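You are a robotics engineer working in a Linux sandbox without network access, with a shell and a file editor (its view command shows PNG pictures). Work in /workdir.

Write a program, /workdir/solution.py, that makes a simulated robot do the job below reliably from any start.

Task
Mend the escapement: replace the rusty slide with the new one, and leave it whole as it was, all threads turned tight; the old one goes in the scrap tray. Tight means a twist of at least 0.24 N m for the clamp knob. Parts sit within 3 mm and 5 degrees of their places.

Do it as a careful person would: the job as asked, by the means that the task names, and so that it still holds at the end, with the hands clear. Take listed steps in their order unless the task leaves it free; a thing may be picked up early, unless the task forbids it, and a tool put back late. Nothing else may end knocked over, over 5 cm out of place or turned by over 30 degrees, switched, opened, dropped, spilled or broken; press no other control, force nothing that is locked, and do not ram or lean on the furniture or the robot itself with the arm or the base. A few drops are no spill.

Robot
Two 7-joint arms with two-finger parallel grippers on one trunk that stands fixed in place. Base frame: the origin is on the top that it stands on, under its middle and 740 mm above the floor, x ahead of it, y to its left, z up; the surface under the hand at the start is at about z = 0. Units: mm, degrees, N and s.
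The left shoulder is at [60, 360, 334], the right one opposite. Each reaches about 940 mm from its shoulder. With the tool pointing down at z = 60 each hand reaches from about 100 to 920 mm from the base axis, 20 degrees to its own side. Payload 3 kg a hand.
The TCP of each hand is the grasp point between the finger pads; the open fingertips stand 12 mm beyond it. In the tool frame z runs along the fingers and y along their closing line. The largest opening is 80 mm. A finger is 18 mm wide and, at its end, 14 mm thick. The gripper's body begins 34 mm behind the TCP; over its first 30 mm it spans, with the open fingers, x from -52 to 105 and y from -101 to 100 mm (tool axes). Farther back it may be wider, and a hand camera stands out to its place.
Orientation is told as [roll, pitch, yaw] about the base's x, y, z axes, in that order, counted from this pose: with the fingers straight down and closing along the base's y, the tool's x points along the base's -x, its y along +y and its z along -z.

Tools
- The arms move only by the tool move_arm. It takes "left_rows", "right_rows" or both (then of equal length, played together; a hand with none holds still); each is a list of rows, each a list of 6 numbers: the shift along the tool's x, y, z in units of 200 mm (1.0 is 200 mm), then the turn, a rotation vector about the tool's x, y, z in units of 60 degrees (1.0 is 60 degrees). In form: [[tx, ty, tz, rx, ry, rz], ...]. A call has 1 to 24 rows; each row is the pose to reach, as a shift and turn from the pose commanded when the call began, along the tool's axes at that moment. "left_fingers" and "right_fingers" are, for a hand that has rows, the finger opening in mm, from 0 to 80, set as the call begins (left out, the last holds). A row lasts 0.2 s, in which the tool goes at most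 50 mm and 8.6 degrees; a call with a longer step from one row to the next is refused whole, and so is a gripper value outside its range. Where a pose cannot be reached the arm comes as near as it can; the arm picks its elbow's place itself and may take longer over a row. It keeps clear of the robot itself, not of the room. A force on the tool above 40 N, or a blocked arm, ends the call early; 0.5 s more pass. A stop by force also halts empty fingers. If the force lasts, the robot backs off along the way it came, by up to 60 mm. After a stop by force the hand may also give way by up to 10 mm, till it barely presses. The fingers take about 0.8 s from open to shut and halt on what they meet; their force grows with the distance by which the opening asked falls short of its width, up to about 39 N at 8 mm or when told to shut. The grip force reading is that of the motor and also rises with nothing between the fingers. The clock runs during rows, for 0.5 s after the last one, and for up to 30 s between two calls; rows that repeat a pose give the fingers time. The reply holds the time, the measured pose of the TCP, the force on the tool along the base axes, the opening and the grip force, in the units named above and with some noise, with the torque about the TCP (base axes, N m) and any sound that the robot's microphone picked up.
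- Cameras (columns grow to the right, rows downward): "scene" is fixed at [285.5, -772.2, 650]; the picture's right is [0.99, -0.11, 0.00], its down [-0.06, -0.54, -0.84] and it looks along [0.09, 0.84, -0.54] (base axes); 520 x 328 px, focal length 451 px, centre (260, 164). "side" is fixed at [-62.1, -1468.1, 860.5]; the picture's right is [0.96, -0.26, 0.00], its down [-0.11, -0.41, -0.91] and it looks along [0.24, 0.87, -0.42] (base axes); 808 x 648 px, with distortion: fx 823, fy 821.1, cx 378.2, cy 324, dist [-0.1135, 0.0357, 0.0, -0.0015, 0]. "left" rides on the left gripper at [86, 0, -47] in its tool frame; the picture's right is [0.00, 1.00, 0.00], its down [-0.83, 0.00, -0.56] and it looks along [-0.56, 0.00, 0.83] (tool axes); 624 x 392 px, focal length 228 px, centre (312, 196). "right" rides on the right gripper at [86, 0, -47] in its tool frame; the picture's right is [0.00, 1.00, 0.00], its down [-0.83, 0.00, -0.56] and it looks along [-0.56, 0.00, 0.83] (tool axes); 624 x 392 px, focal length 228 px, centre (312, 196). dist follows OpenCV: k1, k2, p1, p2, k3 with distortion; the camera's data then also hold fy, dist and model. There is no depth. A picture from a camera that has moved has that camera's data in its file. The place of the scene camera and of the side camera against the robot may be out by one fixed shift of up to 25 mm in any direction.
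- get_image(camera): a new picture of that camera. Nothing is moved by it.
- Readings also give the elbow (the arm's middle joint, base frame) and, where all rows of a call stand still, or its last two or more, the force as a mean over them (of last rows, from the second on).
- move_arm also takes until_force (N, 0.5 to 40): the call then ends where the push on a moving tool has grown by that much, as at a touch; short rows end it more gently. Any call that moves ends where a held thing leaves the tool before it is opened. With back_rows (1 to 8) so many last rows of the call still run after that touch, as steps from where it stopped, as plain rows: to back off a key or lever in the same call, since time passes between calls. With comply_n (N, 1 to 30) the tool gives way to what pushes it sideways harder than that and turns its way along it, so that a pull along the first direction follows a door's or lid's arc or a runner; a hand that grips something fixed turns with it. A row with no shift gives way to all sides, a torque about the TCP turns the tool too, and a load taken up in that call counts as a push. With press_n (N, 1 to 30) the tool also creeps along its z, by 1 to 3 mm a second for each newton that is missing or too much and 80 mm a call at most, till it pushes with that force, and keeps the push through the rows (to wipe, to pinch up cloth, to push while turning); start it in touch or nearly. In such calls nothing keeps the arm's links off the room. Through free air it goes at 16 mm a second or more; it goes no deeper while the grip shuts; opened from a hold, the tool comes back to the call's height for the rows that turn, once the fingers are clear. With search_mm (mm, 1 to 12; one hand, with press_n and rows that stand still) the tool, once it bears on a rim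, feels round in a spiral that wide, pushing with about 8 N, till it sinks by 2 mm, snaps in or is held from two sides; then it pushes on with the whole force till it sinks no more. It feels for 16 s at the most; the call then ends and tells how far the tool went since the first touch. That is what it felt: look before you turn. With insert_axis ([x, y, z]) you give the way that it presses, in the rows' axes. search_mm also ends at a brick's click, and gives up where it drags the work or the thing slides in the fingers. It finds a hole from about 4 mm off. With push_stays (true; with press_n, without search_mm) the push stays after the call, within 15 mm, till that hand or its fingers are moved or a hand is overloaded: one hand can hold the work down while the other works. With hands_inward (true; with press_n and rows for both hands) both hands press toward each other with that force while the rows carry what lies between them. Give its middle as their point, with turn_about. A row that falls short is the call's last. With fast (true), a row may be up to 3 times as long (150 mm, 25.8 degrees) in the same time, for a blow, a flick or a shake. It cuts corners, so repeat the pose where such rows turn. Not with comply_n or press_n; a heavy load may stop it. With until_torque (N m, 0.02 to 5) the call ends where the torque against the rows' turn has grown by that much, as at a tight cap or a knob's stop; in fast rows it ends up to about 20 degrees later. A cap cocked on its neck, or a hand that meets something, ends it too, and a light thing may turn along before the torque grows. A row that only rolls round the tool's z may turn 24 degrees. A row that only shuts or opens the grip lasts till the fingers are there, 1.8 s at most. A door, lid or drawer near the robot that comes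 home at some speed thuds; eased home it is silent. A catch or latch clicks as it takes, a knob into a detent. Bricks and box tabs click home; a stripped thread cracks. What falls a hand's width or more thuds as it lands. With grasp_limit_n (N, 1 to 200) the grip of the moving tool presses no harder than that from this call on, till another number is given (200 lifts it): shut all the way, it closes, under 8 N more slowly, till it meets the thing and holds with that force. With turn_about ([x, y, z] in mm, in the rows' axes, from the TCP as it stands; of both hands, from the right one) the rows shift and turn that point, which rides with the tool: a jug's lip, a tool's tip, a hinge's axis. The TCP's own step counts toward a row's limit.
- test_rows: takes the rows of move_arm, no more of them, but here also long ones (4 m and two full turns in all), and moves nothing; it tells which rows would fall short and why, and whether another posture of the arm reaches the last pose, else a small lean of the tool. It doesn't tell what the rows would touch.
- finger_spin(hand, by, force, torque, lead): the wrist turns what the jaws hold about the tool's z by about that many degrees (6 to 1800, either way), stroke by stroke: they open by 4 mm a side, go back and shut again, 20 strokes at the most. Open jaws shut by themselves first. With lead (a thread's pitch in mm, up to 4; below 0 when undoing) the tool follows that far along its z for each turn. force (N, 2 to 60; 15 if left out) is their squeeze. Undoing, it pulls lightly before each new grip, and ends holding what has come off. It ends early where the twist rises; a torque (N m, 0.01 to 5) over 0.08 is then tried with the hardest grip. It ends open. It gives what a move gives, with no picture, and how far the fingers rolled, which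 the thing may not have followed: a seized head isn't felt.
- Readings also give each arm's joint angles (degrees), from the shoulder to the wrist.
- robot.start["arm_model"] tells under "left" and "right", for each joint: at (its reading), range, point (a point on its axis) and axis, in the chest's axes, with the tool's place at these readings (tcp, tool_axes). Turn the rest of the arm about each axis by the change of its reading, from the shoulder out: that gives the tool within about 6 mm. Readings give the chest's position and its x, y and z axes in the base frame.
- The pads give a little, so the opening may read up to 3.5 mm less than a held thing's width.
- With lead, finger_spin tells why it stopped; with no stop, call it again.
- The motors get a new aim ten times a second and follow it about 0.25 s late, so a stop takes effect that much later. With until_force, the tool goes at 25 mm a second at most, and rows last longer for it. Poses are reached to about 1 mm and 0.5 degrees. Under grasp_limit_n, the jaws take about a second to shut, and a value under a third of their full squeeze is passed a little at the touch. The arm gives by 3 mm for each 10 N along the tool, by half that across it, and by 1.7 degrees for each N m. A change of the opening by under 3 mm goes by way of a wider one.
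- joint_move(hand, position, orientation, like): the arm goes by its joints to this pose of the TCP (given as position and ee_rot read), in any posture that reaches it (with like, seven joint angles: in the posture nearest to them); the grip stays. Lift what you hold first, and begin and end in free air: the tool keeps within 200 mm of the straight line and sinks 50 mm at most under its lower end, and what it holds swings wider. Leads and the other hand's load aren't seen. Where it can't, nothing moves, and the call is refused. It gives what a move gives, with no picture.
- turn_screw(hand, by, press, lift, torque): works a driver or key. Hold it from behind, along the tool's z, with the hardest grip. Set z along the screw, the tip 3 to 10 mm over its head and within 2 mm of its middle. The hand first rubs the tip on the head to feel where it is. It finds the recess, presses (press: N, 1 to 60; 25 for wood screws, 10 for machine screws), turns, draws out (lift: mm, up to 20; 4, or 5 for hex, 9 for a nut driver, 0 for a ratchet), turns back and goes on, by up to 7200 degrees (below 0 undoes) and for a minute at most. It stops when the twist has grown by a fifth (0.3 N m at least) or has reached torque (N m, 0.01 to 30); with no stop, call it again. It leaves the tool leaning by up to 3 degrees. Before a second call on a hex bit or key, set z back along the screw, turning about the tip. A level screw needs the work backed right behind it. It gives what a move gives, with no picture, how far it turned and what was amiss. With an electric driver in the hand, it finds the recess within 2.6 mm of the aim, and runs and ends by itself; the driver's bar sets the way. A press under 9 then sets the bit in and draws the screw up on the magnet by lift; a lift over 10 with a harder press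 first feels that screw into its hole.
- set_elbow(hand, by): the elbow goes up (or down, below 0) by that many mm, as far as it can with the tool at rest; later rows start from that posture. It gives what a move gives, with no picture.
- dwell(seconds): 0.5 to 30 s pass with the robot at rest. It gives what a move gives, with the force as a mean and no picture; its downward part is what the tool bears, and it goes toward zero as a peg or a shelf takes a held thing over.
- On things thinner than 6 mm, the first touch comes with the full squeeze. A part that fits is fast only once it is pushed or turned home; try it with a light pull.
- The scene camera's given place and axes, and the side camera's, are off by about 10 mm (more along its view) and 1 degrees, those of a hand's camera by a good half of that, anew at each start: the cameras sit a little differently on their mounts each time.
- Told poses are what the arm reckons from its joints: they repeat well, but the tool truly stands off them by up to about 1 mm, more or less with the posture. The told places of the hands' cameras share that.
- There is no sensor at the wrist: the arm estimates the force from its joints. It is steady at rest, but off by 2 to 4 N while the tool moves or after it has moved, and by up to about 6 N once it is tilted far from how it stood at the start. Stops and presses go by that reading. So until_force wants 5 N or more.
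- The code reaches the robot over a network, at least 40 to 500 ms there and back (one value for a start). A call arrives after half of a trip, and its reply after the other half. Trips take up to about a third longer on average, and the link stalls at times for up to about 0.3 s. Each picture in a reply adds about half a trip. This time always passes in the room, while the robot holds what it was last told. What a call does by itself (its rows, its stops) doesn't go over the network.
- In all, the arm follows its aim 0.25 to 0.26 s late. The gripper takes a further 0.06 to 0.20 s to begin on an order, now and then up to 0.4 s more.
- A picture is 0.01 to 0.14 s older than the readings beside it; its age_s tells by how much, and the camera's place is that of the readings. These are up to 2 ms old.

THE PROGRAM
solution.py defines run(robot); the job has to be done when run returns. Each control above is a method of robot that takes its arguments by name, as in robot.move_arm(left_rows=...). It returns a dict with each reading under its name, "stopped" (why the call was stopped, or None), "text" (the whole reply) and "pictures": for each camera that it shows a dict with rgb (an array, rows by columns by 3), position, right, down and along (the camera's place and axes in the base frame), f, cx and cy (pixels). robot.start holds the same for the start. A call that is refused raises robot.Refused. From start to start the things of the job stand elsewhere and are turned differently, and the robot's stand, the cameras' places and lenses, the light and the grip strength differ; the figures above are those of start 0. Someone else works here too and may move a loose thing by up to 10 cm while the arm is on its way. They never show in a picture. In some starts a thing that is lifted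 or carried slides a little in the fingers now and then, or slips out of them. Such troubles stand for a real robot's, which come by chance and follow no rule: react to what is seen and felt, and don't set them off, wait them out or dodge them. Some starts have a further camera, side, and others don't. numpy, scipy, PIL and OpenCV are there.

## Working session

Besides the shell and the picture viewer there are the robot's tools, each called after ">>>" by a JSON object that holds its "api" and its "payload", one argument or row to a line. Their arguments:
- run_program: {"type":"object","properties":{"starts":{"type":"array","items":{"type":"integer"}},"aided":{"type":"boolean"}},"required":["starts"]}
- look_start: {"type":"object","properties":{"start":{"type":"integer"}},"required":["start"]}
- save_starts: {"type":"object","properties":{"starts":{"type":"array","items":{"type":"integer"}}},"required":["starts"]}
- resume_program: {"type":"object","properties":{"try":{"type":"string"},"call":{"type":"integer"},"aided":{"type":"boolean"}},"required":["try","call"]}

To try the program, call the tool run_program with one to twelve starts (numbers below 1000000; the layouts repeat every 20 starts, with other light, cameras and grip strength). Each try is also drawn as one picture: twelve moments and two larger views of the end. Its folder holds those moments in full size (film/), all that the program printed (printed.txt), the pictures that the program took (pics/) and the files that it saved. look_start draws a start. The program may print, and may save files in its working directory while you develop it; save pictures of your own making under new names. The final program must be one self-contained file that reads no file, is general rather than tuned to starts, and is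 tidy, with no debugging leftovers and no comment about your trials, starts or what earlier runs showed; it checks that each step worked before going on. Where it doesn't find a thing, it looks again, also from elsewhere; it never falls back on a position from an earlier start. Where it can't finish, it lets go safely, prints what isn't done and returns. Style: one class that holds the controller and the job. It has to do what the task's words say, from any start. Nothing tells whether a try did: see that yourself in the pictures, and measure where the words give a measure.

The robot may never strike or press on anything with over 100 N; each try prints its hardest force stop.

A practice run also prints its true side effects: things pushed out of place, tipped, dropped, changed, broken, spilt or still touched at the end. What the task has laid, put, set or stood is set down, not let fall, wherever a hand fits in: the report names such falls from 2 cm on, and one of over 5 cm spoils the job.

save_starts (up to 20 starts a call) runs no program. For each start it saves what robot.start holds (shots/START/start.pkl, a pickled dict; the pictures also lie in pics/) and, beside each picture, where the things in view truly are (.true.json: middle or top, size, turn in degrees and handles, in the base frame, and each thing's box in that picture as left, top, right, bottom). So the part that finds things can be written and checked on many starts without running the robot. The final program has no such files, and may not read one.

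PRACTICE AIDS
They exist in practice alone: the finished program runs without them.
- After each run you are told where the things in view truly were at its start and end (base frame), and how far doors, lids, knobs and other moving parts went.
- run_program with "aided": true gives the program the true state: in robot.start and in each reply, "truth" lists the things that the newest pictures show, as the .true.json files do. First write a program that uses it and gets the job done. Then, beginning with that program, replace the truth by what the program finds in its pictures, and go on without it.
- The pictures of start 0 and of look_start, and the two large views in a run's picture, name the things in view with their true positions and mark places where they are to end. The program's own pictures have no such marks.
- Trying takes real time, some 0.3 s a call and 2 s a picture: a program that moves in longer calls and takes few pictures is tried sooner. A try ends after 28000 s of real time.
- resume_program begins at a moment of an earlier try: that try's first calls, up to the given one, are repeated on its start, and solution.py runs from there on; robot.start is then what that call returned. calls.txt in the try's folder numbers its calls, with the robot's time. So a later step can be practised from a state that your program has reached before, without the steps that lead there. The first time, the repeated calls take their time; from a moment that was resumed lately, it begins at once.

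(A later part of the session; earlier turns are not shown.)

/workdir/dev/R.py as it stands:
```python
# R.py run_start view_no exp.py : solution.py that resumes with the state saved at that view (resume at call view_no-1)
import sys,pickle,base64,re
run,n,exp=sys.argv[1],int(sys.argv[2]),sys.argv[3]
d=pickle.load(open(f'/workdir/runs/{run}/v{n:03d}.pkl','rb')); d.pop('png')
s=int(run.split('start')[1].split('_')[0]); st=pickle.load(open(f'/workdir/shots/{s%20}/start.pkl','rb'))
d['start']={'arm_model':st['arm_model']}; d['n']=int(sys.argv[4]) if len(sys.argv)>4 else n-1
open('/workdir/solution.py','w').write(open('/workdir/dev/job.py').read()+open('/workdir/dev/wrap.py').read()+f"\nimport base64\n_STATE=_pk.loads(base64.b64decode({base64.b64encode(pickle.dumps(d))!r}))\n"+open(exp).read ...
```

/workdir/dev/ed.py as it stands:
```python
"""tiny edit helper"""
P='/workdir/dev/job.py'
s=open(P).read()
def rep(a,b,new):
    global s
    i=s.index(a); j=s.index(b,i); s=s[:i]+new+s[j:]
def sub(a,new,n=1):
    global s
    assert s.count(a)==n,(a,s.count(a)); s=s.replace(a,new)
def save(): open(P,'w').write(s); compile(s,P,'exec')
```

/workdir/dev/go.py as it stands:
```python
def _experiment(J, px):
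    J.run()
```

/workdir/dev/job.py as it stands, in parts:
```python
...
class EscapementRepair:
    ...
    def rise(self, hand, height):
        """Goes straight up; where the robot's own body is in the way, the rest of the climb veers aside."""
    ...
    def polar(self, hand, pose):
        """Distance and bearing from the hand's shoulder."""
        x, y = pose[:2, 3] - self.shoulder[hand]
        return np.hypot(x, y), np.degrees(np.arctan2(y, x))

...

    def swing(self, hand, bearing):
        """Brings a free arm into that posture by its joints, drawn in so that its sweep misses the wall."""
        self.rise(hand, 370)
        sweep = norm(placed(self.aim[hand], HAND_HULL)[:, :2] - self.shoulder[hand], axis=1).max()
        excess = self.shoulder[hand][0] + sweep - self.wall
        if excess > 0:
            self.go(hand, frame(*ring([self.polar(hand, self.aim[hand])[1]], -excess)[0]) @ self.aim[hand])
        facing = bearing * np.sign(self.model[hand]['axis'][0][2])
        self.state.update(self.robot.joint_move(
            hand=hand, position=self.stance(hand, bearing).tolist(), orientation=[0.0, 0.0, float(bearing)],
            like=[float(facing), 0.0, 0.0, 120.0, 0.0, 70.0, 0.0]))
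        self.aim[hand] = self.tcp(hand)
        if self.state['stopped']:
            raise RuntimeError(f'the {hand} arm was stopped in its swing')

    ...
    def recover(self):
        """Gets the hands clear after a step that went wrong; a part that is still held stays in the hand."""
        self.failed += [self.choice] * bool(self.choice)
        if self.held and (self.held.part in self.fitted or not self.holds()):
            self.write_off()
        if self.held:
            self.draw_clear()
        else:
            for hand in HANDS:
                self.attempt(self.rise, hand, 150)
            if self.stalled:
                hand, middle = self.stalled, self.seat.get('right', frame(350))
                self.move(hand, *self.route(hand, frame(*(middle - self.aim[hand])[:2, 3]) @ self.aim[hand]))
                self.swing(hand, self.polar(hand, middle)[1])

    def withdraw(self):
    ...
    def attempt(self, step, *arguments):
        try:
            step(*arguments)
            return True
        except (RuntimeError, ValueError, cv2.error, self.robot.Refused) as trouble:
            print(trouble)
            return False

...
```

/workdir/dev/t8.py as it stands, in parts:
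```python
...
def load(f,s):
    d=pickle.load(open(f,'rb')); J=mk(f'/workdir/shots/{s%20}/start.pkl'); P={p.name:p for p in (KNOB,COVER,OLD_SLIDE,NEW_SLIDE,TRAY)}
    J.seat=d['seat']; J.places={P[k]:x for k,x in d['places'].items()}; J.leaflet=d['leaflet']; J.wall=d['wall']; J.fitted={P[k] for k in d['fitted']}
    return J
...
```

```bash
cd /workdir; for s in 246 256; do grep -n -B6 "limit" runs/059_start$s/log.txt | grep -v truth | grep -B5 -E "STOP|stopped" | cut -c1-330 | tail -30; echo; done
```

```text
807-  525   < is_down False
808-  530   #304 L 12 {'press_n': 6, 'search_mm': 4} [290.1, -70.8, 98.9] [0.3, 2.9, -90.0] F [0.1, -1.2, 1.9] Tz -0.04 op 35.0 44.0 j [42, 17, 19, 138, -14, 30, -17] STOP stopped in row 12 (left hand): it sank and bears again, or is held from two sides; the commanded pose is now t ['the left tool went since the first touch: [0.
--
987-  645     fit clamp knob [view383] <290.2 -69.8 77.0|0.0 0.0 -69.9> -> [<289.5 -69.9 73.2|0.0 0.0 -90.8>,0.92] 0.1s
988-  645    < see_knob [73.17,-0.96]
989-  646    #384 L 2  [290.0, -69.8, 91.6] [0.0, 0.0, -30.7] F [0.5, 0.5, -0.1] Tz -0.2 op 50.4 0.1 j [53, 16, 8, 140, -6, 24, 35]  
990:  648    #385 L 1 {'grasp_limit_n': 20.0, 'left_fingers': 0.0} [289.9, -69.9, 92.1] [0.0, 0.0, -30.7] F [0.2, -0.3, -0.3] Tz -0.3 op 35.3 17.6 j [53, 16, 8, 140, -6, 24, 35]  
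991-  648   < grip_knob [73.17,59.04]
992-  649   #386 L 8 {'until_torque': 0.2} [290.2, -70.3, 92.3] [0.1, -0.3, -74.9] F [1.2, -2.7, 0.4] Tz -0.07 op 35.3 20.4 j [44, 17, 16, 140, -12, 24, -5] STOP stopped in row 4 (left hand): the torque grew by the amount asked; the commanded pose is now the measured one 
--
1000-  651     fit clamp knob [view389] <290.2 -69.8 77.0|0.0 0.0 -69.9> -> [<289.3 -69.8 73.1|0.0 0.0 -102.2>,0.93] 0.1s
1001-  651    < see_knob [73.15,-12.28]
1002-  653    #390 L 2  [290.6, -70.5, 91.8] [0.0, 0.1, -42.2] F [1.8, -0.9, -0.1] Tz -0.14 op 50.4 0.0 j [49, 16, 11, 139, -8, 25, 25]  
1003:  654    #391 L 1 {'grasp_limit_n': 200.0, 'left_fingers': 0.0} [290.6, -70.5, 91.8] [0.0, 0.1, -42.2] F [1.2, -0.7, -0.4] Tz -0.17 op 35.0 43.0 j [49, 16, 11, 139, -8, 25, 25]  
1004-  654   < grip_knob [73.15,47.72]
1005-  657   #392 L 24 {'until_torque': 0.5} [290.5, -70.6, 91.7] [0.0, 0.1, -60.9] F [-0.2, -0.2, -2.1] Tz -0.21 op 35.0 43.3 j [46, 17, 15, 139, -10, 25, 8] STOP stopped in row 8 (left hand): the torque grew by the amount asked; the commanded pose is now the measured one 
--
1013-  659     fit clamp knob [view395] <290.2 -69.8 77.0|0.0 0.0 -69.9> -> [<290.3 -69.6 73.8|0.0 0.0 -59.6>,0.87] 0.1s
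1014-  659    < see_knob [73.77,30.28]
1015-  660    #396 L 3  [289.4, -69.9, 92.6] [0.0, 0.0, -59.0] F [1.5, 0.3, -0.9] Tz -0.1 op 50.0 0.1 j [46, 16, 15, 140, -10, 25, 10]  
1016:  662    #397 L 1 {'grasp_limit_n': 200.0, 'left_fingers': 0.0} [289.7, -69.7, 92.5] [0.0, 0.0, -58.9] F [1.0, 0.8, 0.9] Tz -0.53 op 35.0 43.7 j [46, 16, 15, 140, -10, 25, 10]  
1017-  662   < grip_knob [73.77,30.28]
1018-  663   #398 L 24 {'until_torque': 0.5} [289.7, -69.8, 92.4] [0.0, 0.1, -60.6] F [-0.5, 0.8, 0.2] Tz -0.46 op 35.0 44.0 j [46, 17, 15, 140, -10, 25, 8] STOP stopped in row 3 (left hand): the torque grew by the amount asked; the commanded pose is now the measured one 
--
1026-  665     fit clamp knob [view401] <290.2 -69.8 77.0|0.0 0.0 -69.9> -> [<289.6 -69.8 72.7|0.0 0.0 -61.8>,0.91] 0.1s
1027-  665    < see_knob [72.73,28.11]
1028-  667    #402 L 2  [290.5, -70.2, 91.4] [0.0, 0.1, -60.9] F [0.4, 0.9, 1.2] Tz -0.1 op 50.0 0.1 j [46, 17, 15, 139, -10, 25, 8]  
1029:  668    #403 L 1 {'grasp_limit_n': 200.0, 'left_fingers': 0.0} [290.1, -70.4, 91.4] [0.0, 0.1, -61.0] F [0.3, 1.9, 3.0] Tz -0.43 op 35.0 44.6 j [46, 17, 15, 139, -10, 25, 8]  
1030-  668   < grip_knob [72.73,28.11]
1031-  669   #404 L 24 {'until_torque': 0.5} [290.1, -70.4, 91.3] [-0.1, 0.1, -62.6] F [-1.9, 0.7, 3.6] Tz -0.55 op 35.0 44.2 j [45, 17, 15, 139, -10, 25, 7] STOP stopped in row 3 (left hand): the torque grew by the amount asked; the commanded pose is now the measured one 

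1257-  823   < is_down False
1258-  828   #412 L 12 {'press_n': 6, 'search_mm': 4} [289.8, -120.4, 99.8] [-0.2, 3.9, -89.6] F [0.6, -0.6, 0.4] Tz 0.11 op 35.1 36.1 j [44, 22, 20, 128, -16, 36, -14] STOP stopped in row 12 (left hand): it sank and bears again, or is held from two sides; the commanded pose is now t ['the left tool went since the first touch: [
--
1437-  953     fit clamp knob [view491] <289.7 -120.3 77.0|0.0 0.0 -69.7> -> [<290.5 -121.0 72.3|0.0 0.0 -96.5>,0.78] 0.1s
1438-  953    < see_knob [72.28,-6.82]
1439-  954    #492 L 2  [289.3, -120.6, 90.9] [0.0, 0.1, -36.6] F [-0.9, -1.7, 0.0] Tz 0.0 op 50.4 0.1 j [51, 22, 12, 131, -10, 28, 35]  
1440:  956    #493 L 1 {'grasp_limit_n': 20.0, 'left_fingers': 0.0} [289.5, -120.4, 91.1] [0.0, 0.1, -36.6] F [-0.5, -0.6, 0.4] Tz 0.03 op 35.4 17.1 j [51, 22, 12, 131, -10, 28, 35]  
1441-  956   < grip_knob [72.28,53.18]
1442-  957   #494 L 8 {'until_torque': 0.2} [289.6, -120.3, 91.1] [0.3, 0.0, -56.1] F [0.1, -0.5, -0.5] Tz -0.03 op 34.5 19.4 j [48, 22, 16, 130, -13, 29, 18] STOP stopped in row 2 (left hand): the torque grew by the amount asked; the commanded pose is now the measured one 
--
1450-  960     fit clamp knob [view497] <289.7 -120.3 77.0|0.0 0.0 -69.7> -> [<289.9 -120.7 72.3|0.0 0.0 -101.8>,0.81] 0.1s
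1451-  960    < see_knob [72.34,-12.19]
1452-  961    #498 L 2  [289.6, -120.1, 91.4] [-0.2, 0.1, -41.8] F [-0.9, -0.6, -1.3] Tz -0.08 op 50.4 0.1 j [50, 22, 14, 131, -10, 28, 30]  
1453:  963    #499 L 1 {'grasp_limit_n': 200.0, 'left_fingers': 0.0} [289.4, -120.3, 91.3] [-0.3, 0.1, -41.8] F [-0.3, -1.5, -0.8] Tz -0.17 op 35.1 35.9 j [50, 22, 14, 131, -10, 28, 30]  
1454-  963   < grip_knob [72.34,47.81]
1455-  966   #500 L 24 {'until_torque': 0.5} [289.5, -120.2, 91.2] [-0.2, 0.2, -56.2] F [2.3, -1.1, -1.9] Tz -0.19 op 35.1 36.2 j [47, 22, 17, 130, -12, 29, 17] STOP stopped in row 6 (left hand): the torque grew by the amount asked; the commanded pose is now the measured one 
--
1463-  968     fit clamp knob [view503] <289.7 -120.3 77.0|0.0 0.0 -69.7> -> [<289.6 -120.3 72.4|0.0 0.0 -55.8>,0.82] 0.1s
1464-  968    < see_knob [72.43,-26.09]
1465-  970    #504 L 2  [289.7, -119.9, 91.1] [-0.2, 0.2, -55.3] F [-0.7, -1.1, -0.3] Tz -0.05 op 50.1 0.0 j [47, 22, 16, 130, -12, 29, 18]  
1466:  971    #505 L 1 {'grasp_limit_n': 200.0, 'left_fingers': 0.0} [289.6, -120.2, 91.9] [-0.2, 0.2, -55.2] F [-0.9, -0.7, 1.5] Tz 0.11 op 35.1 35.9 j [47, 22, 17, 130, -12, 29, 18]  
1467-  971   < grip_knob [72.43,33.91]
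1468-  972   #506 L 24 {'until_torque': 0.5} [289.6, -120.2, 91.9] [-0.1, 0.2, -57.4] F [-1.0, -3.5, -1.6] Tz -0.17 op 35.1 36.2 j [46, 22, 17, 130, -13, 29, 16] STOP stopped in row 3 (left hand): the torque grew by the amount asked; the commanded pose is now the measured one 
--
1476-  974     fit clamp knob [view509] <289.7 -120.3 77.0|0.0 0.0 -69.7> -> [<290.2 -121.1 72.5|0.0 0.0 -59.0>,0.75] 0.1s
1477-  974    < see_knob [72.47,-29.32]
1478-  976    #510 L 2  [289.8, -120.2, 91.7] [-0.1, 0.2, -58.4] F [-0.6, -1.3, 0.1] Tz -0.06 op 50.1 0.1 j [46, 22, 17, 130, -13, 29, 15]  
1479:  977    #511 L 1 {'grasp_limit_n': 200.0, 'left_fingers': 0.0} [289.6, -120.2, 91.7] [-0.1, 0.1, -58.3] F [0.4, -0.7, 0.6] Tz -0.21 op 35.1 35.7 j [46, 22, 17, 130, -13, 29, 15]  
1480-  977   < grip_knob [72.47,30.68]
1481-  978   #512 L 24 {'until_torque': 0.5} [289.7, -120.2, 91.6] [0.0, -0.1, -60.8] F [1.4, 0.6, -0.2] Tz -0.53 op 35.1 35.4 j [46, 22, 17, 131, -14, 29, 13] STOP stopped in row 3 (left hand): the torque grew by the amount asked; the commanded pose is now the measured one 
```

```bash
cd /workdir; W=260 dev/L 059 244 570 660 | grep -E "#|!!|swing|recover|rise" | head -42 | cut -c1-250; echo ...; W=260 dev/L 059 244 645 665 | grep -E "#|!!|swing|recover" | head -20 | cut -c1-250
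```

```text
 570 #278 R 6 [209.6,246.8,103.6] [0.2,20.6,-89.6] F [-0.5,0.4,-1.4] Tz -0.04 op 37.7 0.1 j [61,47,21,83,163,-33,-5] 
 570 > swing right -22.00 
 571 #280 R 16 [209.7,246.8,103.5] [0.2,20.6,-89.6] F [-0.4,0.5,-1.2] Tz -0.06 op 37.7 0.0 j [61,47,21,83,163,-33,-5] 
 571 #281 test right right hand would fall short: row 1 (row 1: joint 5,6 at its end (1 is at the shoulder); short by 261.0 mm and 1.0 degrees; another posture of the arm reaches the last pose)
 571 #282 test right right hand would fall short: row 1 (row 1: joint 5,6 at its end (1 is at the shoulder); short by 261.0 mm and 1.0 degrees; another posture of the arm reaches the last pose)
 571 #283 test right right hand would fall short: row 1 (row 1: joint 5,6 at its end (1 is at the shoulder); short by 250.0 mm and 1.0 degrees; another posture of the arm reaches the last pose)
 571 #284 test right right hand would fall short: row 1 (row 1: joint 5,6 at its end (1 is at the shoulder); short by 261.0 mm and 1.0 degrees; no clear posture reaches the last pose from here; it does with the tool turned by [0,14,5.0] degrees about
 571 #285 test right right hand would fall short: row 1 (row 1: joint 5,6 at its end (1 is at the shoulder); short by 249.0 mm and 1.0 degrees; another posture of the arm reaches the last pose)
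 571 #286 test right right hand would fall short: row 1 (row 1: joint 5,6 at its end (1 is at the shoulder); short by 286.0 mm and 1.0 degrees; another posture of the arm reaches the last pose)
 571 #287 test right right hand would fall short: row 1 (row 1: joint 5,6 at its end (1 is at the shoulder); short by 292.0 mm and 0.0 degrees; another posture of the arm reaches the last pose)
 571 #288 test right right hand would fall short: row 1 (row 1: joint 5,6 at its end (1 is at the shoulder); short by 260.0 mm and 1.0 degrees; another posture of the arm reaches the last pose)
 571 #289 test right right hand would fall short: row 1 (row 1: joint 5,6 at its end (1 is at the shoulder); short by 286.0 mm and 1.0 degrees; no clear posture reaches the last pose from here)
 571 #290 test right right hand would fall short: row 1 (row 1: joint 5,6 at its end (1 is at the shoulder); short by 247.0 mm and 1.0 degrees; another posture of the arm reaches the last pose)
 572 #291 R 15 [209.5,245.8,113.4] [0.2,21.1,-90.1] F [0.1,0.2,-1.1] Tz -0.04 op 37.7 0.0 j [61,45,21,84,163,-33,-4] 
 572 !! raised in swing RuntimeError('the right hand did not arrive (out of reach)')
 572 > recover 
 573 #292 R 4 [209.6,243.6,130.3] [0.2,22,-90.1] F [-0.2,0.7,-1.1] Tz 0.16 op 37.7 0.1 j [60,43,22,86,164,-33,-4] 
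 573 #293 test right right hand would fall short: row 1 (row 1: joint 5,6 at its end (1 is at the shoulder); short by 46.0 mm and 1.0 degrees; another posture of the arm reaches the last pose)
 573 #294 test right right hand would fall short: row 1 (row 1: joint 5,6 at its end (1 is at the shoulder); short by 52.0 mm and 1.0 degrees; another posture of the arm reaches the last pose)
 573 #295 test right every row is in reach
 575 #296 R 4 [234.6,202.5,149.9] [0.4,21,-90.0] F [-0.4,0.9,-0.3] Tz 0.0 op 37.7 0.0 j [50,38,30,94,159,-33,-3] 
 578 #297 R 10 [240.3,-21.5,149.8] [0.4,21,-90.0] F [-0.1,-0.2,-0.4] Tz 0.16 op 37.7 0.0 j [-15,20,81,142,145,-18,4] 
 578 > swing right 61.94 
 579 #298 R 13 [239.9,-21.2,253.5] [0.7,21.5,-89.9] F [-0.1,0.6,-1.5] Tz 0.03 op 37.7 0.1 j [-47,19,112,136,164,-33,-14] 
 579 #299 test right right hand would fall short: row 1 (row 1: joint 5,6 at its end (1 is at the shoulder); short by 125.0 mm and 1.0 degrees; another posture of the arm reaches the last pose)
 579 #300 test right right hand would fall short: row 1 (row 1: joint 5,6 at its end (1 is at the shoulder); short by 124.0 mm and 1.0 degrees; another posture of the arm reaches the last pose)
 579 #301 test right right hand would fall short: row 1 (row 1: joint 5,6 at its end (1 is at the shoulder); short by 124.0 mm and 1.0 degrees; another posture of the arm reaches the last pose)
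 579 #302 test right right hand would fall short: row 1 (row 1: joint 5,6 at its end (1 is at the shoulder); short by 124.0 mm and 0.0 degrees; another posture of the arm reaches the last pose)
 579 #303 test right right hand would fall short: row 1 (row 1: joint 5,6 at its end (1 is at the shoulder); short by 124.0 mm and 0.0 degrees; another posture of the arm reaches the last pose)
 579 #304 test right right hand would fall short: row 1 (row 1: joint 5,6 at its end (1 is at the shoulder); short by 172.0 mm and 0.0 degrees; another posture of the arm reaches the last pose)
 579 #305 test right right hand would fall short: row 1 (row 1: joint 5,6 at its end (1 is at the shoulder); short by 172.0 mm and 0.0 degrees; another posture of the arm reaches the last pose)
 579 #306 test right right hand would fall short: row 1 (row 1: joint 5,6 at its end (1 is at the shoulder); short by 171.0 mm and 0.0 degrees; another posture of the arm reaches the last pose)
 579 #307 test right right hand would fall short: row 1 (row 1: joint 5,6 at its end (1 is at the shoulder); short by 165.0 mm and 1.0 degrees; another posture of the arm reaches the last pose)
 579 #308 test right right hand would fall short: row 1 (row 1: joint 5,6 at its end (1 is at the shoulder); short by 165.0 mm and 1.0 degrees; another posture of the arm reaches the last pose)
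 581 #309 R 7 [239.8,-21.2,256.0] [0.7,21.5,-89.9] F [0.6,-1,0.7] Tz -0.07 op 37.7 0.1 j [-47,19,113,136,163,-33,-14] 
 581 !! raised in swing RuntimeError('the right hand did not arrive (out of reach)')
 581 > swing right -22.00 
 582 #310 R 8 [239.4,-21.4,257.9] [1.2,22,-89.7] F [-0.4,0.3,-1.9] Tz -0.09 op 37.7 0.0 j [-49,20,115,136,163,-33,-13] 
 582 #311 test right right hand would fall short: row 1 (row 1: joint 5,6 at its end (1 is at the shoulder); short by 121.0 mm and 1.0 degrees; another posture of the arm reaches the last pose)
 582 #312 test right right hand would fall short: row 1 (row 1: joint 5,6 at its end (1 is at the shoulder); short by 120.0 mm and 1.0 degrees; another posture of the arm reaches the last pose)
 582 #313 test right right hand would fall short: row 1 (row 1: joint 5,6 at its end (1 is at the shoulder); short by 120.0 mm and 1.0 degrees; another posture of the arm reaches the last pose)
 582 #314 test right right hand would fall short: row 1 (row 1: joint 5,6 at its end (1 is at the shoulder); short by 120.0 mm and 1.0 degrees; another posture of the arm reaches the last pose)
...
 645 #572 R 5 [240.2,-20.4,346.0] [7.8,32.8,-89.0] F [1.2,0.7,-0.4] Tz -0.04 op 37.7 0.1 j [-77,27,145,137,162,-33,-10] 
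 645 > swing right 61.94 
 646 #573 R 4 [240.4,-20.3,348.0] [7.9,33.3,-89.0] F [0.1,-0.5,-1.7] Tz 0.13 op 37.7 0.0 j [-79,27,146,137,164,-33,-12] 
 646 #574 test right right hand would fall short: row 1 (row 1: joint 5,6 at its end (1 is at the shoulder); short by 47.0 mm and 1.0 degrees; another posture of the arm reaches the last pose)
 646 #575 test right right hand would fall short: row 1 (row 1: joint 5,6 at its end (1 is at the shoulder); short by 37.0 mm and 1.0 degrees; another posture of the arm reaches the last pose)
 646 #576 test right right hand would fall short: row 1 (row 1: joint 5,6 at its end (1 is at the shoulder); short by 47.0 mm and 1.0 degrees; another posture of the arm reaches the last pose)
 646 #577 test right right hand would fall short: row 1 (row 1: joint 5,6 at its end (1 is at the shoulder); short by 36.0 mm and 1.0 degrees; another posture of the arm reaches the last pose)
 646 #578 test right right hand would fall short: row 1 (row 1: joint 5,6 at its end (1 is at the shoulder); short by 47.0 mm and 1.0 degrees; another posture of the arm reaches the last pose)
 646 #579 test right right hand would fall short: row 1 (row 1: joint 5,6 at its end (1 is at the shoulder); short by 111.0 mm and 1.0 degrees; another posture of the arm reaches the last pose)
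 646 #580 test right right hand would fall short: row 1 (row 1: joint 5,6 at its end (1 is at the shoulder); short by 88.0 mm and 1.0 degrees; another posture of the arm reaches the last pose)
 646 #581 test right right hand would fall short: row 1 (row 1: joint 5,6 at its end (1 is at the shoulder); short by 122.0 mm and 1.0 degrees; another posture of the arm reaches the last pose)
 646 #582 test right right hand would fall short: row 1 (row 1: joint 5,6 at its end (1 is at the shoulder); short by 44.0 mm and 1.0 degrees; another posture of the arm reaches the last pose)
 646 #583 test right right hand would fall short: row 1 (row 1: joint 5,6 at its end (1 is at the shoulder); short by 122.0 mm and 0.0 degrees; no clear posture reaches the last pose from here; it does with the tool turned by [0,13,8.0] degrees about
 647 #584 R 3 [240.4,-20.2,349.6] [8.4,33.3,-88.7] F [-0.2,-0.2,-0.9] Tz 0.05 op 37.7 0.0 j [-79,27,147,137,164,-33,-11] 
 647 !! raised in swing RuntimeError('the right hand did not arrive (out of reach)')
 647 > swing right -22.00 
 648 #585 R 4 [240.3,-20.4,351.6] [8.5,33.8,-88.7] F [0,0.9,-1.1] Tz -0.07 op 37.7 0.0 j [-79,28,147,137,164,-33,-11] 
 648 #586 test right right hand would fall short: row 1 (row 1: joint 5,6 at its end (1 is at the shoulder); short by 45.0 mm and 1.0 degrees; another posture of the arm reaches the last pose)
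 648 #587 test right right hand would fall short: row 1 (row 1: joint 5,6 at its end (1 is at the shoulder); short by 36.0 mm and 1.0 degrees; another posture of the arm reaches the last pose)
 648 #588 test right right hand would fall short: row 1 (row 1: joint 5,6 at its end (1 is at the shoulder); short by 45.0 mm and 1.0 degrees; another posture of the arm reaches the last pose)
```

```bash
cd /workdir; for s in 246 256; do grep -E "STOP" runs/059_start$s/log.txt | grep -vE "torque grew|force grew|asked" | sed -E 's/F \[.*j \[[^]]*\]//' | cut -c1-420; echo; done; cat dev/L
```

```text
  455   #263 R 12 {'press_n': 6, 'search_mm': 4} [290.2, -69.8, 62.2] [-0.4, -0.5, 89.7]  STOP stopped in row 12 (right hand): the force on the tool passed its limit at 40 N (the readings are from after th ['the right tool went since the first touch: [-1.1, 0.0, -17.3]']
  456  #264 R 1 {'grasp_limit_n': 200.0, 'right_fingers': 38.0} [290.4, -70.0, 62.0] [-0.3, -0.5, 89.7]  STOP stopped in row 1 (right hand): the force on the tool passed its limit at 40 N (the readings are from after the 
  530   #304 L 12 {'press_n': 6, 'search_mm': 4} [290.1, -70.8, 98.9] [0.3, 2.9, -90.0]  STOP stopped in row 12 (left hand): it sank and bears again, or is held from two sides; the commanded pose is now t ['the left tool went since the first touch: [0.0, -1.2, -6.2]']

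  498    #259 R 19  [430.3, -137.3, 70.7] [-0.1, -0.1, 115.7]  STOP stopped in row 10 (right hand): the held thing left the tool; the commanded pose is now the measured one 
  556    #287 R 17  [289.3, -121.9, 119.4] [-0.1, -0.1, 90.2]  STOP stopped in row 17 (right hand): the held thing left the tool; the commanded pose is now the measured one 
  606    #309 R 24 {'until_force': 20} [378.9, -130.0, 28.4] [-7.9, -0.3, 179.8]  STOP stopped in row 4 (right hand): the force on the tool passed its limit at 40 N (the readings are from after the 
  828   #412 L 12 {'press_n': 6, 'search_mm': 4} [289.8, -120.4, 99.8] [-0.2, 3.9, -89.6]  STOP stopped in row 12 (left hand): it sank and bears again, or is held from two sides; the commanded pose is now t ['the left tool went since the first touch: [-0.5, -1.6, -6.2]']

#!/bin/bash
# L run start from to [t]: compact log between sim times
awk -v a=$3 -v b=$4 '$1+0>=a && $1+0<=b' /workdir/runs/$1_start$2/log.txt | { if [ "$5" = t ]; then cat; else grep -v -e ' truth ' -e ' fit '; fi; } | grep -v -e '> let_go' -e '> close_on' -e '> see_' -e '> feel' -e '< feel' | sed "s/'grasp_limit_n'/gl/; s/'[a-z]*_fingers'/f/; s/stopped in row/r/; s/the commanded pose.*//; s/the force on the tool changed.*/force/; s/  */ /g; s/, /,/g; s/\.0,/,/g" | cut -c1-${W:-200}
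```

```bash
cd /workdir; W=230 dev/L 059 240 255 400 t | grep -E "truth|leaflet \[|LOCATED|choose_grip \{|STOP|!!|RIG" | awk '!/truth/ || (++n%3==0)' | sed -E "s/\('(cover|clamp|new s|scrap)[^)]*\),?//g" | cut -c1-200 | head -50; python3 - <<'E'
import pickle,glob
for f in sorted(glob.glob('/workdir/runs/059_start240/v*.pkl')):
    d=pickle.load(open(f,'rb')); t=d['truth'] or {}
    n=int(f[-7:-4])
    if 130<n<235 and 'leaflet' in t: print(n,t['leaflet']['centre'],t['leaflet']['yaw'],end=' | ')
E
```

```text
 263 RIG DROP rusty slide <415.5 18.8 165.0|0.0 0.0 13.9 v>
 266 !! raised in scrap_old_slide RuntimeError('rig drop of rusty slide')
 275 truth [('rusty',[388,84,10.0],102,180)]
 275 > map_leaflet [view162,view160,view164] 
 275 < leaflet [[467,-26,7.0],[475,459,270.0]]
 292 truth [('rusty',[388,84,10.0],102,180),]
 292 < LOCATED rusty slide <398.1 87.1 15.0|90.0 0.0 101.9 v> TRUE [[388,84,10.0],102,180]
 292 < choose_grip {merit=40.29 hand=right goal=<383.9 84.1 20.3|-0.0 40.0 -168.1 v> hold=<-7.7 0.0 -13.4|50.0 0.0 90.0> width=76 opening=80}
 304 #181 R 9 {'until_force': 10} [383.2,86,35.6] [0,39.8,-168.4] F [-1.1,-2.4,0.3] Tz 0.18 op 79.6 0.1 j [67,32,-12,126,-104,23,-34] STOP r 6 (right hand): force
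 304 !! raised in pick_up RuntimeError('the right hand was stopped on its way down')
 306 < choose_grip {merit=40.72 hand=right goal=<383.7 85.6 20.3|0.0 40.0 -168.2 v> hold=<-7.7 0.0 -13.4|50.0 0.0 90.0> width=76 opening=80}
 309 truth [('rusty',[389,84,10.0],102,180),]
 316 #189 R 9 {'until_force': 10} [383.9,86.2,35.3] [0.6,40.1,-168.2] F [0.5,-2.1,0.6] Tz 0.07 op 79.6 0.5 j [67,32,-11,126,-103,23,-34] STOP r 6 (right hand): force
 316 !! raised in pick_up RuntimeError('the right hand was stopped on its way down')
 319 < choose_grip {merit=41.17 hand=right goal=<383.9 85.7 20.3|0.0 40.0 -168.5 v> hold=<-7.7 0.0 -13.4|50.0 -0.0 90.0> width=76 opening=80}
 326 truth [('rusty',[389,84,10.0],102,180),]
 329 #197 R 9 {'until_force': 10} [383.5,85.4,35.5] [0.1,40.3,-168.5] F [-0.3,-2.1,0.0] Tz 0.17 op 79.6 0.1 j [66,32,-11,126,-104,24,-33] STOP r 6 (right hand): force
 329 !! raised in pick_up RuntimeError('the right hand was stopped on its way down')
 342 < choose_grip {merit=-24.74 hand=left goal=<383.9 85.7 20.3|0.0 40.0 -168.5 v> hold=<-7.7 -0.0 -13.4|50.0 0.0 90.0> width=76 opening=80}
 358 #210 L 9 {'until_force': 10} [383.6,81.2,34.8] [-0.3,40.1,-168.6] F [-1.1,0.7,3.5] Tz 0.07 op 80.0 0.1 j [48,21,-2,145,-105,34,-21] STOP r 6 (left hand): force
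 358 !! raised in pick_up RuntimeError('the left hand was stopped on its way down')
 360 < choose_grip {merit=-20.01 hand=left goal=<383.6 81.1 20.3|0.0 40.0 -168.5 v> hold=<-7.7 0.0 -13.4|50.0 0.0 90.0> width=76 opening=80}
 362 truth [('rusty',[389,84,10.0],102,180),]
 385 #225 L 13 {'until_force': 7} [568.6,-120.6,23.1] [-0.1,29.6,-134.5] F [-1.1,0.2,-2.6] Tz -0.01 op 75.8 36.7 j [44,55,6,82,-44,55,-56] STOP r 12 (left hand): force
 393 truth [('rusty',[573,-118,10.0],135,180)]
 398 > map_leaflet [view231,view229,view233] 
 398 < leaflet [[471,-37,7.0],[471,448,270.0]]
138 [447.0, 195.0, 133.0] -74.0 | 143 [447.0, 195.0, 133.0] -74.0 | 148 [447.0, 195.0, 133.0] -74.0 | 160 [476.0, 209.0, 133.0] -66.0 | 162 [476.0, 209.0, 133.0] -66.0 | 164 [476.0, 209.0, 133.0] -66.0 | 168 [476.0, 209.0, 133.0] -66.0 | 171 [476.0, 209.0, 133.0] -66.0 | 174 [476.0, 209.0, 133.0] -66.0 | 177 [476.0, 209.0, 133.0] -66.0 | 179 [476.0, 209.0, 133.0] -66.0 | 185 [476.0, 209.0, 133.0] -66.0 | 187 [476.0, 209.0, 133.0] -66.0 | 193 [476.0, 209.0, 133.0] -66.0 | 195 [476.0, 209.0, 133.0] -66.0 | 206 [476.0, 209.0, 133.0] -66.0 | 208 [476.0, 209.0, 133.0] -66.0 | 214 [476.0, 209.0, 133.0] -66.0 | 216 [476.0, 209.0, 133.0] -66.0 | 223 [476.0, 209.0, 133.0] -66.0 | 231 [476.0, 209.0, 133.0] -66.0 | 233 [476.0, 209.0, 133.0] -66.0 | 
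```

```bash
cd /workdir/dev; python3 - <<'E'
from ed import *
sub('''    def swing(self, hand, bearing):
        """Brings a free arm into that posture by its joints, drawn in so that its sweep misses the wall."""
        self.rise(hand, 370)
''','''    def swing(self, hand, bearing, height=370.0):
        """Brings a free arm into that posture by its joints, from high up and so that its sweep misses the wall."""
        self.rise(hand, height)
''')
sub('''                self.swing(hand, self.polar(hand, middle)[1])
''','''                self.attempt(self.rise, hand, 370)
                self.swing(hand, self.polar(hand, middle)[1], height=150)
''')
save()
E
ls ../runs/059_start244/v27*; python3 R.py 059_start244 279 go.py
```

```text
../runs/059_start244/v273.pkl
../runs/059_start244/v274.pkl
../runs/059_start244/v279.pkl
```

>>> {"api": "resume_program", "payload": {
  "try": "059_start244",
  "call": 278,
  "aided": true
}}

```text
start 244: the program ran to its end; ended at 833 s after 192 calls; force stops 0; side effects: none; picture: runs/060_start244/film.png
truly, at the start (base frame, mm): new slide middle [264.0, -176.0, 10.0], turned 158.0 degrees; cover plate middle [240.0, -20.0, 68.0], turned -90.0 degrees; clamp knob middle [240.0, -20.0, 87.0], turned -90.0 degrees; scrap tray top [210.0, 260.0, 4.0], turned -90.0 degrees; leaflet middle [453.0, 176.0, 133.0], turned -98.0 degrees
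truly, at the end (base frame, mm): new slide middle [240.0, -20.0, 52.0], turned -90.0 degrees; cover plate middle [240.0, -20.0, 68.0], turned -90.0 degrees; clamp knob middle [240.0, -20.0, 87.0], turned 3.0 degrees; rusty slide middle [211.0, 250.0, 14.0], turned 90.0 degrees; scrap tray top [210.0, 260.0, 4.0], turned -90.0 degrees; leaflet middle [472.0, 173.0, 133.0], turned -93.0 degrees; scrap tray middle [210.0, 260.0, 15.0], turned -90.0 degrees
573 the right hand did not arrive (out of reach)
the right hand did not arrive (out of reach)
The escapement is mended.
t 833.3 calls 470
```

```bash
cd /workdir; cp dev/job.py dev/job_v8.py; dev/mk 0.3 2
```

```text
(no output)
```

>>> {"api": "run_program", "payload": {
  "starts": [261,263,265,267,268,269,271,274,276,277,278,279],
  "aided": true
}}

```text
start 261: the program ran to its end; ended at 639 s after 407 calls; force stops 0; side effects: none; picture: runs/061_start261/film.png
truly, at the start (base frame, mm): new slide middle [280.0, -323.0, 10.0], turned 171.0 degrees; cover plate middle [290.0, -120.0, 68.0], turned -90.0 degrees; clamp knob middle [290.0, -120.0, 87.0], turned -90.0 degrees; scrap tray top [260.0, 160.0, 4.0], turned -90.0 degrees; leaflet middle [542.0, 139.0, 133.0], turned -100.0 degrees
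truly, at the end (base frame, mm): new slide middle [290.0, -119.0, 52.0], turned -90.0 degrees; cover plate middle [291.0, -120.0, 68.0], turned -90.0 degrees; clamp knob middle [290.0, -120.0, 87.0], turned 56.0 degrees; rusty slide middle [260.0, 161.0, 14.0], turned -30.0 degrees; scrap tray top [260.0, 160.0, 4.0], turned -90.0 degrees; scrap tray middle [260.0, 160.0, 15.0], turned -90.0 degrees; leaflet middle [543.0, 140.0, 133.0], turned -100.0 degrees
218 the right hand did not arrive (stopped in row 1 (right hand): the held thing left the tool; the commanded pose is now the measured one)
260 the right hand did not arrive (test rig drop)
408 the right hand did not arrive (test rig drop)
The escapement is mended.
t 638.5 calls 407

start 263: the program ran to its end; ended at 675 s after 368 calls; force stops 0; side effects: none; picture: runs/061_start263/film.png
truly, at the start (base frame, mm): new slide middle [229.0, -144.0, 10.0], turned -158.0 degrees; cover plate middle [340.0, -20.0, 68.0], turned -90.0 degrees; clamp knob middle [340.0, -20.0, 87.0], turned -90.0 degrees; scrap tray top [310.0, 260.0, 4.0], turned -90.0 degrees; leaflet middle [563.0, 333.0, 133.0], turned -87.0 degrees; scrap tray middle [310.0, 260.0, 15.0], turned -90.0 degrees
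truly, at the end (base frame, mm): new slide middle [340.0, -20.0, 52.0], turned -90.0 degrees; cover plate middle [340.0, -19.0, 68.0], turned -90.0 degrees; clamp knob middle [340.0, -20.0, 87.0], turned 1.0 degrees; rusty slide middle [310.0, 260.0, 14.0], turned -150.0 degrees; scrap tray top [310.0, 260.0, 4.0], turned -90.0 degrees; scrap tray middle [310.0, 260.0, 15.0], turned -90.0 degrees
263 the right hand did not arrive (test rig drop)
358 the left hand did not arrive (test rig drop)
The escapement is mended.
t 675.2 calls 368

start 265: the program ran to its end; ended at 766 s after 410 calls; force stops 0; side effects: none; picture: runs/061_start265/film.png
truly, at the start (base frame, mm): new slide middle [299.0, -251.0, 10.0], turned -170.0 degrees; cover plate middle [340.0, -120.0, 68.0], turned -90.0 degrees; clamp knob middle [340.0, -120.0, 87.0], turned -90.0 degrees; rusty slide middle [340.0, -120.0, 52.0], turned -90.0 degrees; scrap tray top [310.0, 160.0, 4.0], turned -90.0 degrees; leaflet middle [575.0, 288.0, 133.0], turned -84.0 degrees; scrap tray middle [310.0, 160.0, 15.0], turned -90.0 degrees
truly, at the end (base frame, mm): new slide middle [340.0, -119.0, 52.0], turned -90.0 degrees; cover plate middle [340.0, -119.0, 68.0], turned -90.0 degrees; clamp knob middle [340.0, -120.0, 87.0], turned 118.0 degrees; rusty slide middle [310.0, 160.0, 14.0], turned -30.0 degrees; scrap tray middle [310.0, 160.0, 15.0], turned -90.0 degrees
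400 the left hand did not arrive (test rig drop)
452 the cover plate has moved
520 the left hand did not arrive (test rig drop)
The escapement is mended.
t 765.3 calls 410

start 267: the program ran to its end; ended at 912 s after 538 calls; force stops 0; side effects: none; picture: runs/061_start267/film.png
truly, at the start (base frame, mm): new slide middle [266.0, -273.0, 10.0], turned -148.0 degrees; cover plate middle [290.0, -120.0, 68.0], turned -90.0 degrees; clamp knob middle [290.0, -120.0, 87.0], turned -90.0 degrees; scrap tray top [260.0, 160.0, 4.0], turned -90.0 degrees; leaflet middle [561.0, 135.0, 133.0], turned -102.0 degrees
truly, at the end (base frame, mm): new slide middle [290.0, -119.0, 52.0], turned -90.0 degrees; cover plate middle [290.0, -120.0, 68.0], turned -90.0 degrees; clamp knob middle [290.0, -120.0, 87.0], turned 63.0 degrees; rusty slide middle [262.0, 150.0, 14.0], turned -180.0 degrees; scrap tray top [260.0, 160.0, 4.0], turned -90.0 degrees; scrap tray middle [260.0, 160.0, 15.0], turned -90.0 degrees; leaflet middle [561.0, 135.0, 133.0], turned -102.0 degrees
252 the right hand did not arrive (test rig drop)
351 the new slide is not between the fingers
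439 the right hand did not arrive (test rig drop)
486 the cover plate is not between the fingers
539 the left hand did not arrive (stopped in row 12 (left hand): the held thing left the tool; the commanded pose is now the measured one)
627 the cover plate was hemmed in
668 the cover plate is not between the fingers
The escapement is mended.
t 911.5 calls 538

start 268: the program ran to its end; ended at 719 s after 403 calls; force stops 0; side effects: none; picture: runs/061_start268/film.png
truly, at the start (base frame, mm): new slide middle [433.0, -275.0, 10.0], turned 39.0 degrees; cover plate middle [340.0, -120.0, 68.0], turned -90.0 degrees; clamp knob middle [340.0, -120.0, 87.0], turned -90.0 degrees; scrap tray top [310.0, 160.0, 4.0], turned -90.0 degrees; leaflet middle [591.0, 163.0, 133.0], turned -94.0 degrees; scrap tray middle [310.0, 160.0, 15.0], turned -90.0 degrees
truly, at the end (base frame, mm): new slide middle [340.0, -121.0, 52.0], turned -90.0 degrees; cover plate middle [341.0, -119.0, 68.0], turned -90.0 degrees; clamp knob middle [340.0, -120.0, 87.0], turned 159.0 degrees; rusty slide middle [310.0, 161.0, 14.0], turned -150.0 degrees; scrap tray top [310.0, 160.0, 4.0], turned -90.0 degrees; scrap tray middle [310.0, 160.0, 15.0], turned -90.0 degrees; leaflet middle [591.0, 163.0, 133.0], turned -94.0 degrees
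207 the left hand did not arrive (test rig drop)
335 the left hand did not arrive (test rig drop)
The escapement is mended.
t 718.5 calls 403

start 269: the program ran to its end; ended at 649 s after 361 calls; force stops 0; side effects: none; picture: runs/061_start269/film.png
truly, at the start (base frame, mm): new slide middle [478.0, 17.0, 10.0], turned 81.0 degrees; cover plate middle [290.0, 30.0, 68.0], turned -90.0 degrees; clamp knob middle [290.0, 30.0, 87.0], turned -90.0 degrees; scrap tray top [260.0, 310.0, 4.0], turned -90.0 degrees; leaflet middle [545.0, 322.0, 133.0], turned -73.0 degrees; scrap tray middle [260.0, 310.0, 15.0], turned -90.0 degrees
truly, at the end (base frame, mm): new slide middle [290.0, 30.0, 52.0], turned -90.0 degrees; cover plate middle [290.0, 29.0, 68.0], turned -90.0 degrees; clamp knob middle [290.0, 30.0, 87.0], turned -120.0 degrees; rusty slide middle [260.0, 310.0, 14.0], turned -30.0 degrees; scrap tray top [260.0, 310.0, 4.0], turned -90.0 degrees; scrap tray middle [260.0, 310.0, 15.0], turned -90.0 degrees; leaflet middle [545.0, 322.0, 133.0], turned -73.0 degrees
212 the left hand did not arrive (test rig drop)
374 the cover plate has moved
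The escapement is mended.
t 649.1 calls 361

start 271: the program ran to its end; ended at 700 s after 411 calls; force stops 0; side effects: none; picture: runs/061_start271/film.png
truly, at the start (base frame, mm): new slide middle [478.0, -127.0, 10.0], turned 116.0 degrees; cover plate middle [340.0, -120.0, 68.0], turned -90.0 degrees; clamp knob middle [340.0, -120.0, 87.0], turned -90.0 degrees; scrap tray top [310.0, 160.0, 4.0], turned -90.0 degrees; leaflet middle [597.0, 230.0, 133.0], turned -80.0 degrees
truly, at the end (base frame, mm): new slide middle [340.0, -119.0, 52.0], turned -90.0 degrees; cover plate middle [340.0, -121.0, 68.0], turned -90.0 degrees; clamp knob middle [340.0, -120.0, 87.0], turned -122.0 degrees; rusty slide middle [313.0, 170.0, 14.0], turned 179.0 degrees; scrap tray top [310.0, 160.0, 4.0], turned -90.0 degrees; scrap tray middle [310.0, 160.0, 15.0], turned -90.0 degrees
244 the right hand did not arrive (test rig drop)
293 the right hand did not arrive (test rig drop)
The escapement is mended.
t 699.6 calls 411

start 274: the program ran to its end; ended at 602 s after 351 calls; force stops 0; side effects: none; picture: runs/061_start274/film.png
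truly, at the start (base frame, mm): new slide middle [226.0, -318.0, 10.0], turned -179.0 degrees; cover plate middle [240.0, -120.0, 68.0], turned -90.0 degrees; clamp knob middle [240.0, -120.0, 87.0], turned -90.0 degrees; rusty slide middle [240.0, -120.0, 52.0], turned -90.0 degrees; scrap tray top [210.0, 160.0, 4.0], turned -90.0 degrees; leaflet middle [509.0, 152.0, 133.0], turned -104.0 degrees; scrap tray middle [210.0, 160.0, 15.0], turned -90.0 degrees
truly, at the end (base frame, mm): cover plate middle [240.0, -120.0, 68.0], turned -90.0 degrees; clamp knob middle [240.0, -120.0, 87.0], turned -1.0 degrees; rusty slide middle [209.0, 159.0, 14.0], turned -30.0 degrees; scrap tray top [210.0, 160.0, 4.0], turned -90.0 degrees; scrap tray middle [210.0, 160.0, 15.0], turned -90.0 degrees; leaflet middle [509.0, 152.0, 133.0], turned -104.0 degrees
The escapement is mended.
t 601.9 calls 351

start 276: the program ran to its end; ended at 995 s after 602 calls; force stops 1, the hardest at 40 N; side effects: none; picture: runs/061_start276/film.png
truly, at the start (base frame, mm): new slide middle [417.0, -81.0, 10.0], turned -63.0 degrees; cover plate middle [290.0, -120.0, 68.0], turned -90.0 degrees; clamp knob middle [290.0, -120.0, 87.0], turned -90.0 degrees; scrap tray top [260.0, 160.0, 4.0], turned -90.0 degrees; leaflet middle [483.0, 236.0, 133.0], turned -92.0 degrees; scrap tray middle [260.0, 160.0, 15.0], turned -90.0 degrees
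truly, at the end (base frame, mm): new slide middle [290.0, -121.0, 52.0], turned -90.0 degrees; cover plate middle [290.0, -120.0, 68.0], turned -91.0 degrees; clamp knob middle [290.0, -120.0, 87.0], turned 4.0 degrees; rusty slide middle [260.0, 172.0, 14.0], turned -91.0 degrees; scrap tray top [260.0, 160.0, 4.0], turned -90.0 degrees; scrap tray middle [260.0, 160.0, 15.0], turned -90.0 degrees
248 the right hand did not arrive (test rig drop)
320 the right hand did not arrive (test rig drop)
753 the cover plate has moved
The escapement is mended.
t 995.1 calls 602

start 277: the program ran to its end; ended at 739 s after 381 calls; force stops 0; side effects: none; picture: runs/061_start277/film.png
truly, at the start (base frame, mm): new slide middle [355.0, -215.0, 10.0], turned -85.0 degrees; cover plate middle [240.0, -70.0, 68.0], turned -90.0 degrees; clamp knob middle [240.0, -70.0, 87.0], turned -90.0 degrees; scrap tray top [210.0, 210.0, 4.0], turned -90.0 degrees; leaflet middle [482.0, 126.0, 133.0], turned -82.0 degrees
truly, at the end (base frame, mm): new slide middle [240.0, -69.0, 52.0], turned -90.0 degrees; cover plate middle [240.0, -69.0, 68.0], turned -90.0 degrees; clamp knob middle [240.0, -70.0, 87.0], turned 20.0 degrees; rusty slide middle [211.0, 210.0, 14.0], turned -150.0 degrees; scrap tray top [210.0, 210.0, 4.0], turned -90.0 degrees; leaflet middle [482.0, 126.0, 133.0], turned -82.0 degrees; scrap tray middle [210.0, 210.0, 15.0], turned -90.0 degrees
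238 the left hand did not arrive (test rig drop)
311 the right hand did not arrive (test rig drop)
532 the clamp knob has moved
The escapement is mended.
t 738.5 calls 381

start 278: the program ran to its end; ended at 658 s after 334 calls; force stops 0; side effects: none; picture: runs/061_start278/film.png
truly, at the start (base frame, mm): new slide middle [533.0, -27.0, 10.0], turned -96.0 degrees; cover plate middle [340.0, -20.0, 68.0], turned -90.0 degrees; clamp knob middle [340.0, -20.0, 87.0], turned -90.0 degrees; scrap tray top [310.0, 260.0, 4.0], turned -90.0 degrees; leaflet middle [541.0, 253.0, 133.0], turned -86.0 degrees; scrap tray middle [310.0, 260.0, 15.0], turned -90.0 degrees
truly, at the end (base frame, mm): new slide middle [340.0, -21.0, 52.0], turned -90.0 degrees; cover plate middle [341.0, -20.0, 68.0], turned -90.0 degrees; clamp knob middle [340.0, -20.0, 87.0], turned -2.0 degrees; rusty slide middle [311.0, 260.0, 14.0], turned -150.0 degrees; scrap tray top [310.0, 260.0, 4.0], turned -90.0 degrees; leaflet middle [541.0, 253.0, 133.0], turned -86.0 degrees; scrap tray middle [310.0, 260.0, 15.0], turned -90.0 degrees
The escapement is mended.
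t 657.3 calls 334

start 279: the program ran to its end; ended at 853 s after 545 calls; force stops 0; side effects: none; picture: runs/061_start279/film.png
truly, at the start (base frame, mm): new slide middle [136.0, -97.0, 10.0], turned 22.0 degrees; cover plate middle [290.0, -20.0, 68.0], turned -90.0 degrees; clamp knob middle [290.0, -20.0, 87.0], turned -90.0 degrees; rusty slide middle [290.0, -20.0, 52.0], turned -90.0 degrees; scrap tray top [260.0, 260.0, 4.0], turned -90.0 degrees; leaflet middle [507.0, 389.0, 133.0], turned -86.0 degrees; scrap tray middle [260.0, 260.0, 15.0], turned -90.0 degrees
truly, at the end (base frame, mm): new slide middle [290.0, -20.0, 52.0], turned -90.0 degrees; cover plate middle [291.0, -20.0, 68.0], turned -90.0 degrees; clamp knob middle [290.0, -20.0, 87.0], turned 119.0 degrees; rusty slide middle [259.0, 271.0, 14.0], turned 149.0 degrees; scrap tray top [259.0, 269.0, 4.0], turned -91.0 degrees; scrap tray middle [259.0, 269.0, 15.0], turned -91.0 degrees
236 the right hand did not arrive (test rig drop)
280 there is no place in reach for the rusty slide
330 the rusty slide is not between the fingers
413 the left hand did not arrive (stopped in row 7 (left hand): the held thing left the tool; the commanded pose is now the measured one)
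484 the left hand did not arrive (stopped in row 10 (left hand): the held thing left the tool; the commanded pose is now the measured one)
538 the right hand did not arrive (test rig drop)
593 the cover plate was hemmed in
662 the left hand did not arrive (stopped in row 7 (left hand): the held thing left the tool; the commanded pose is now the measured one)
The escapement is mended.
t 853.3 calls 545
```

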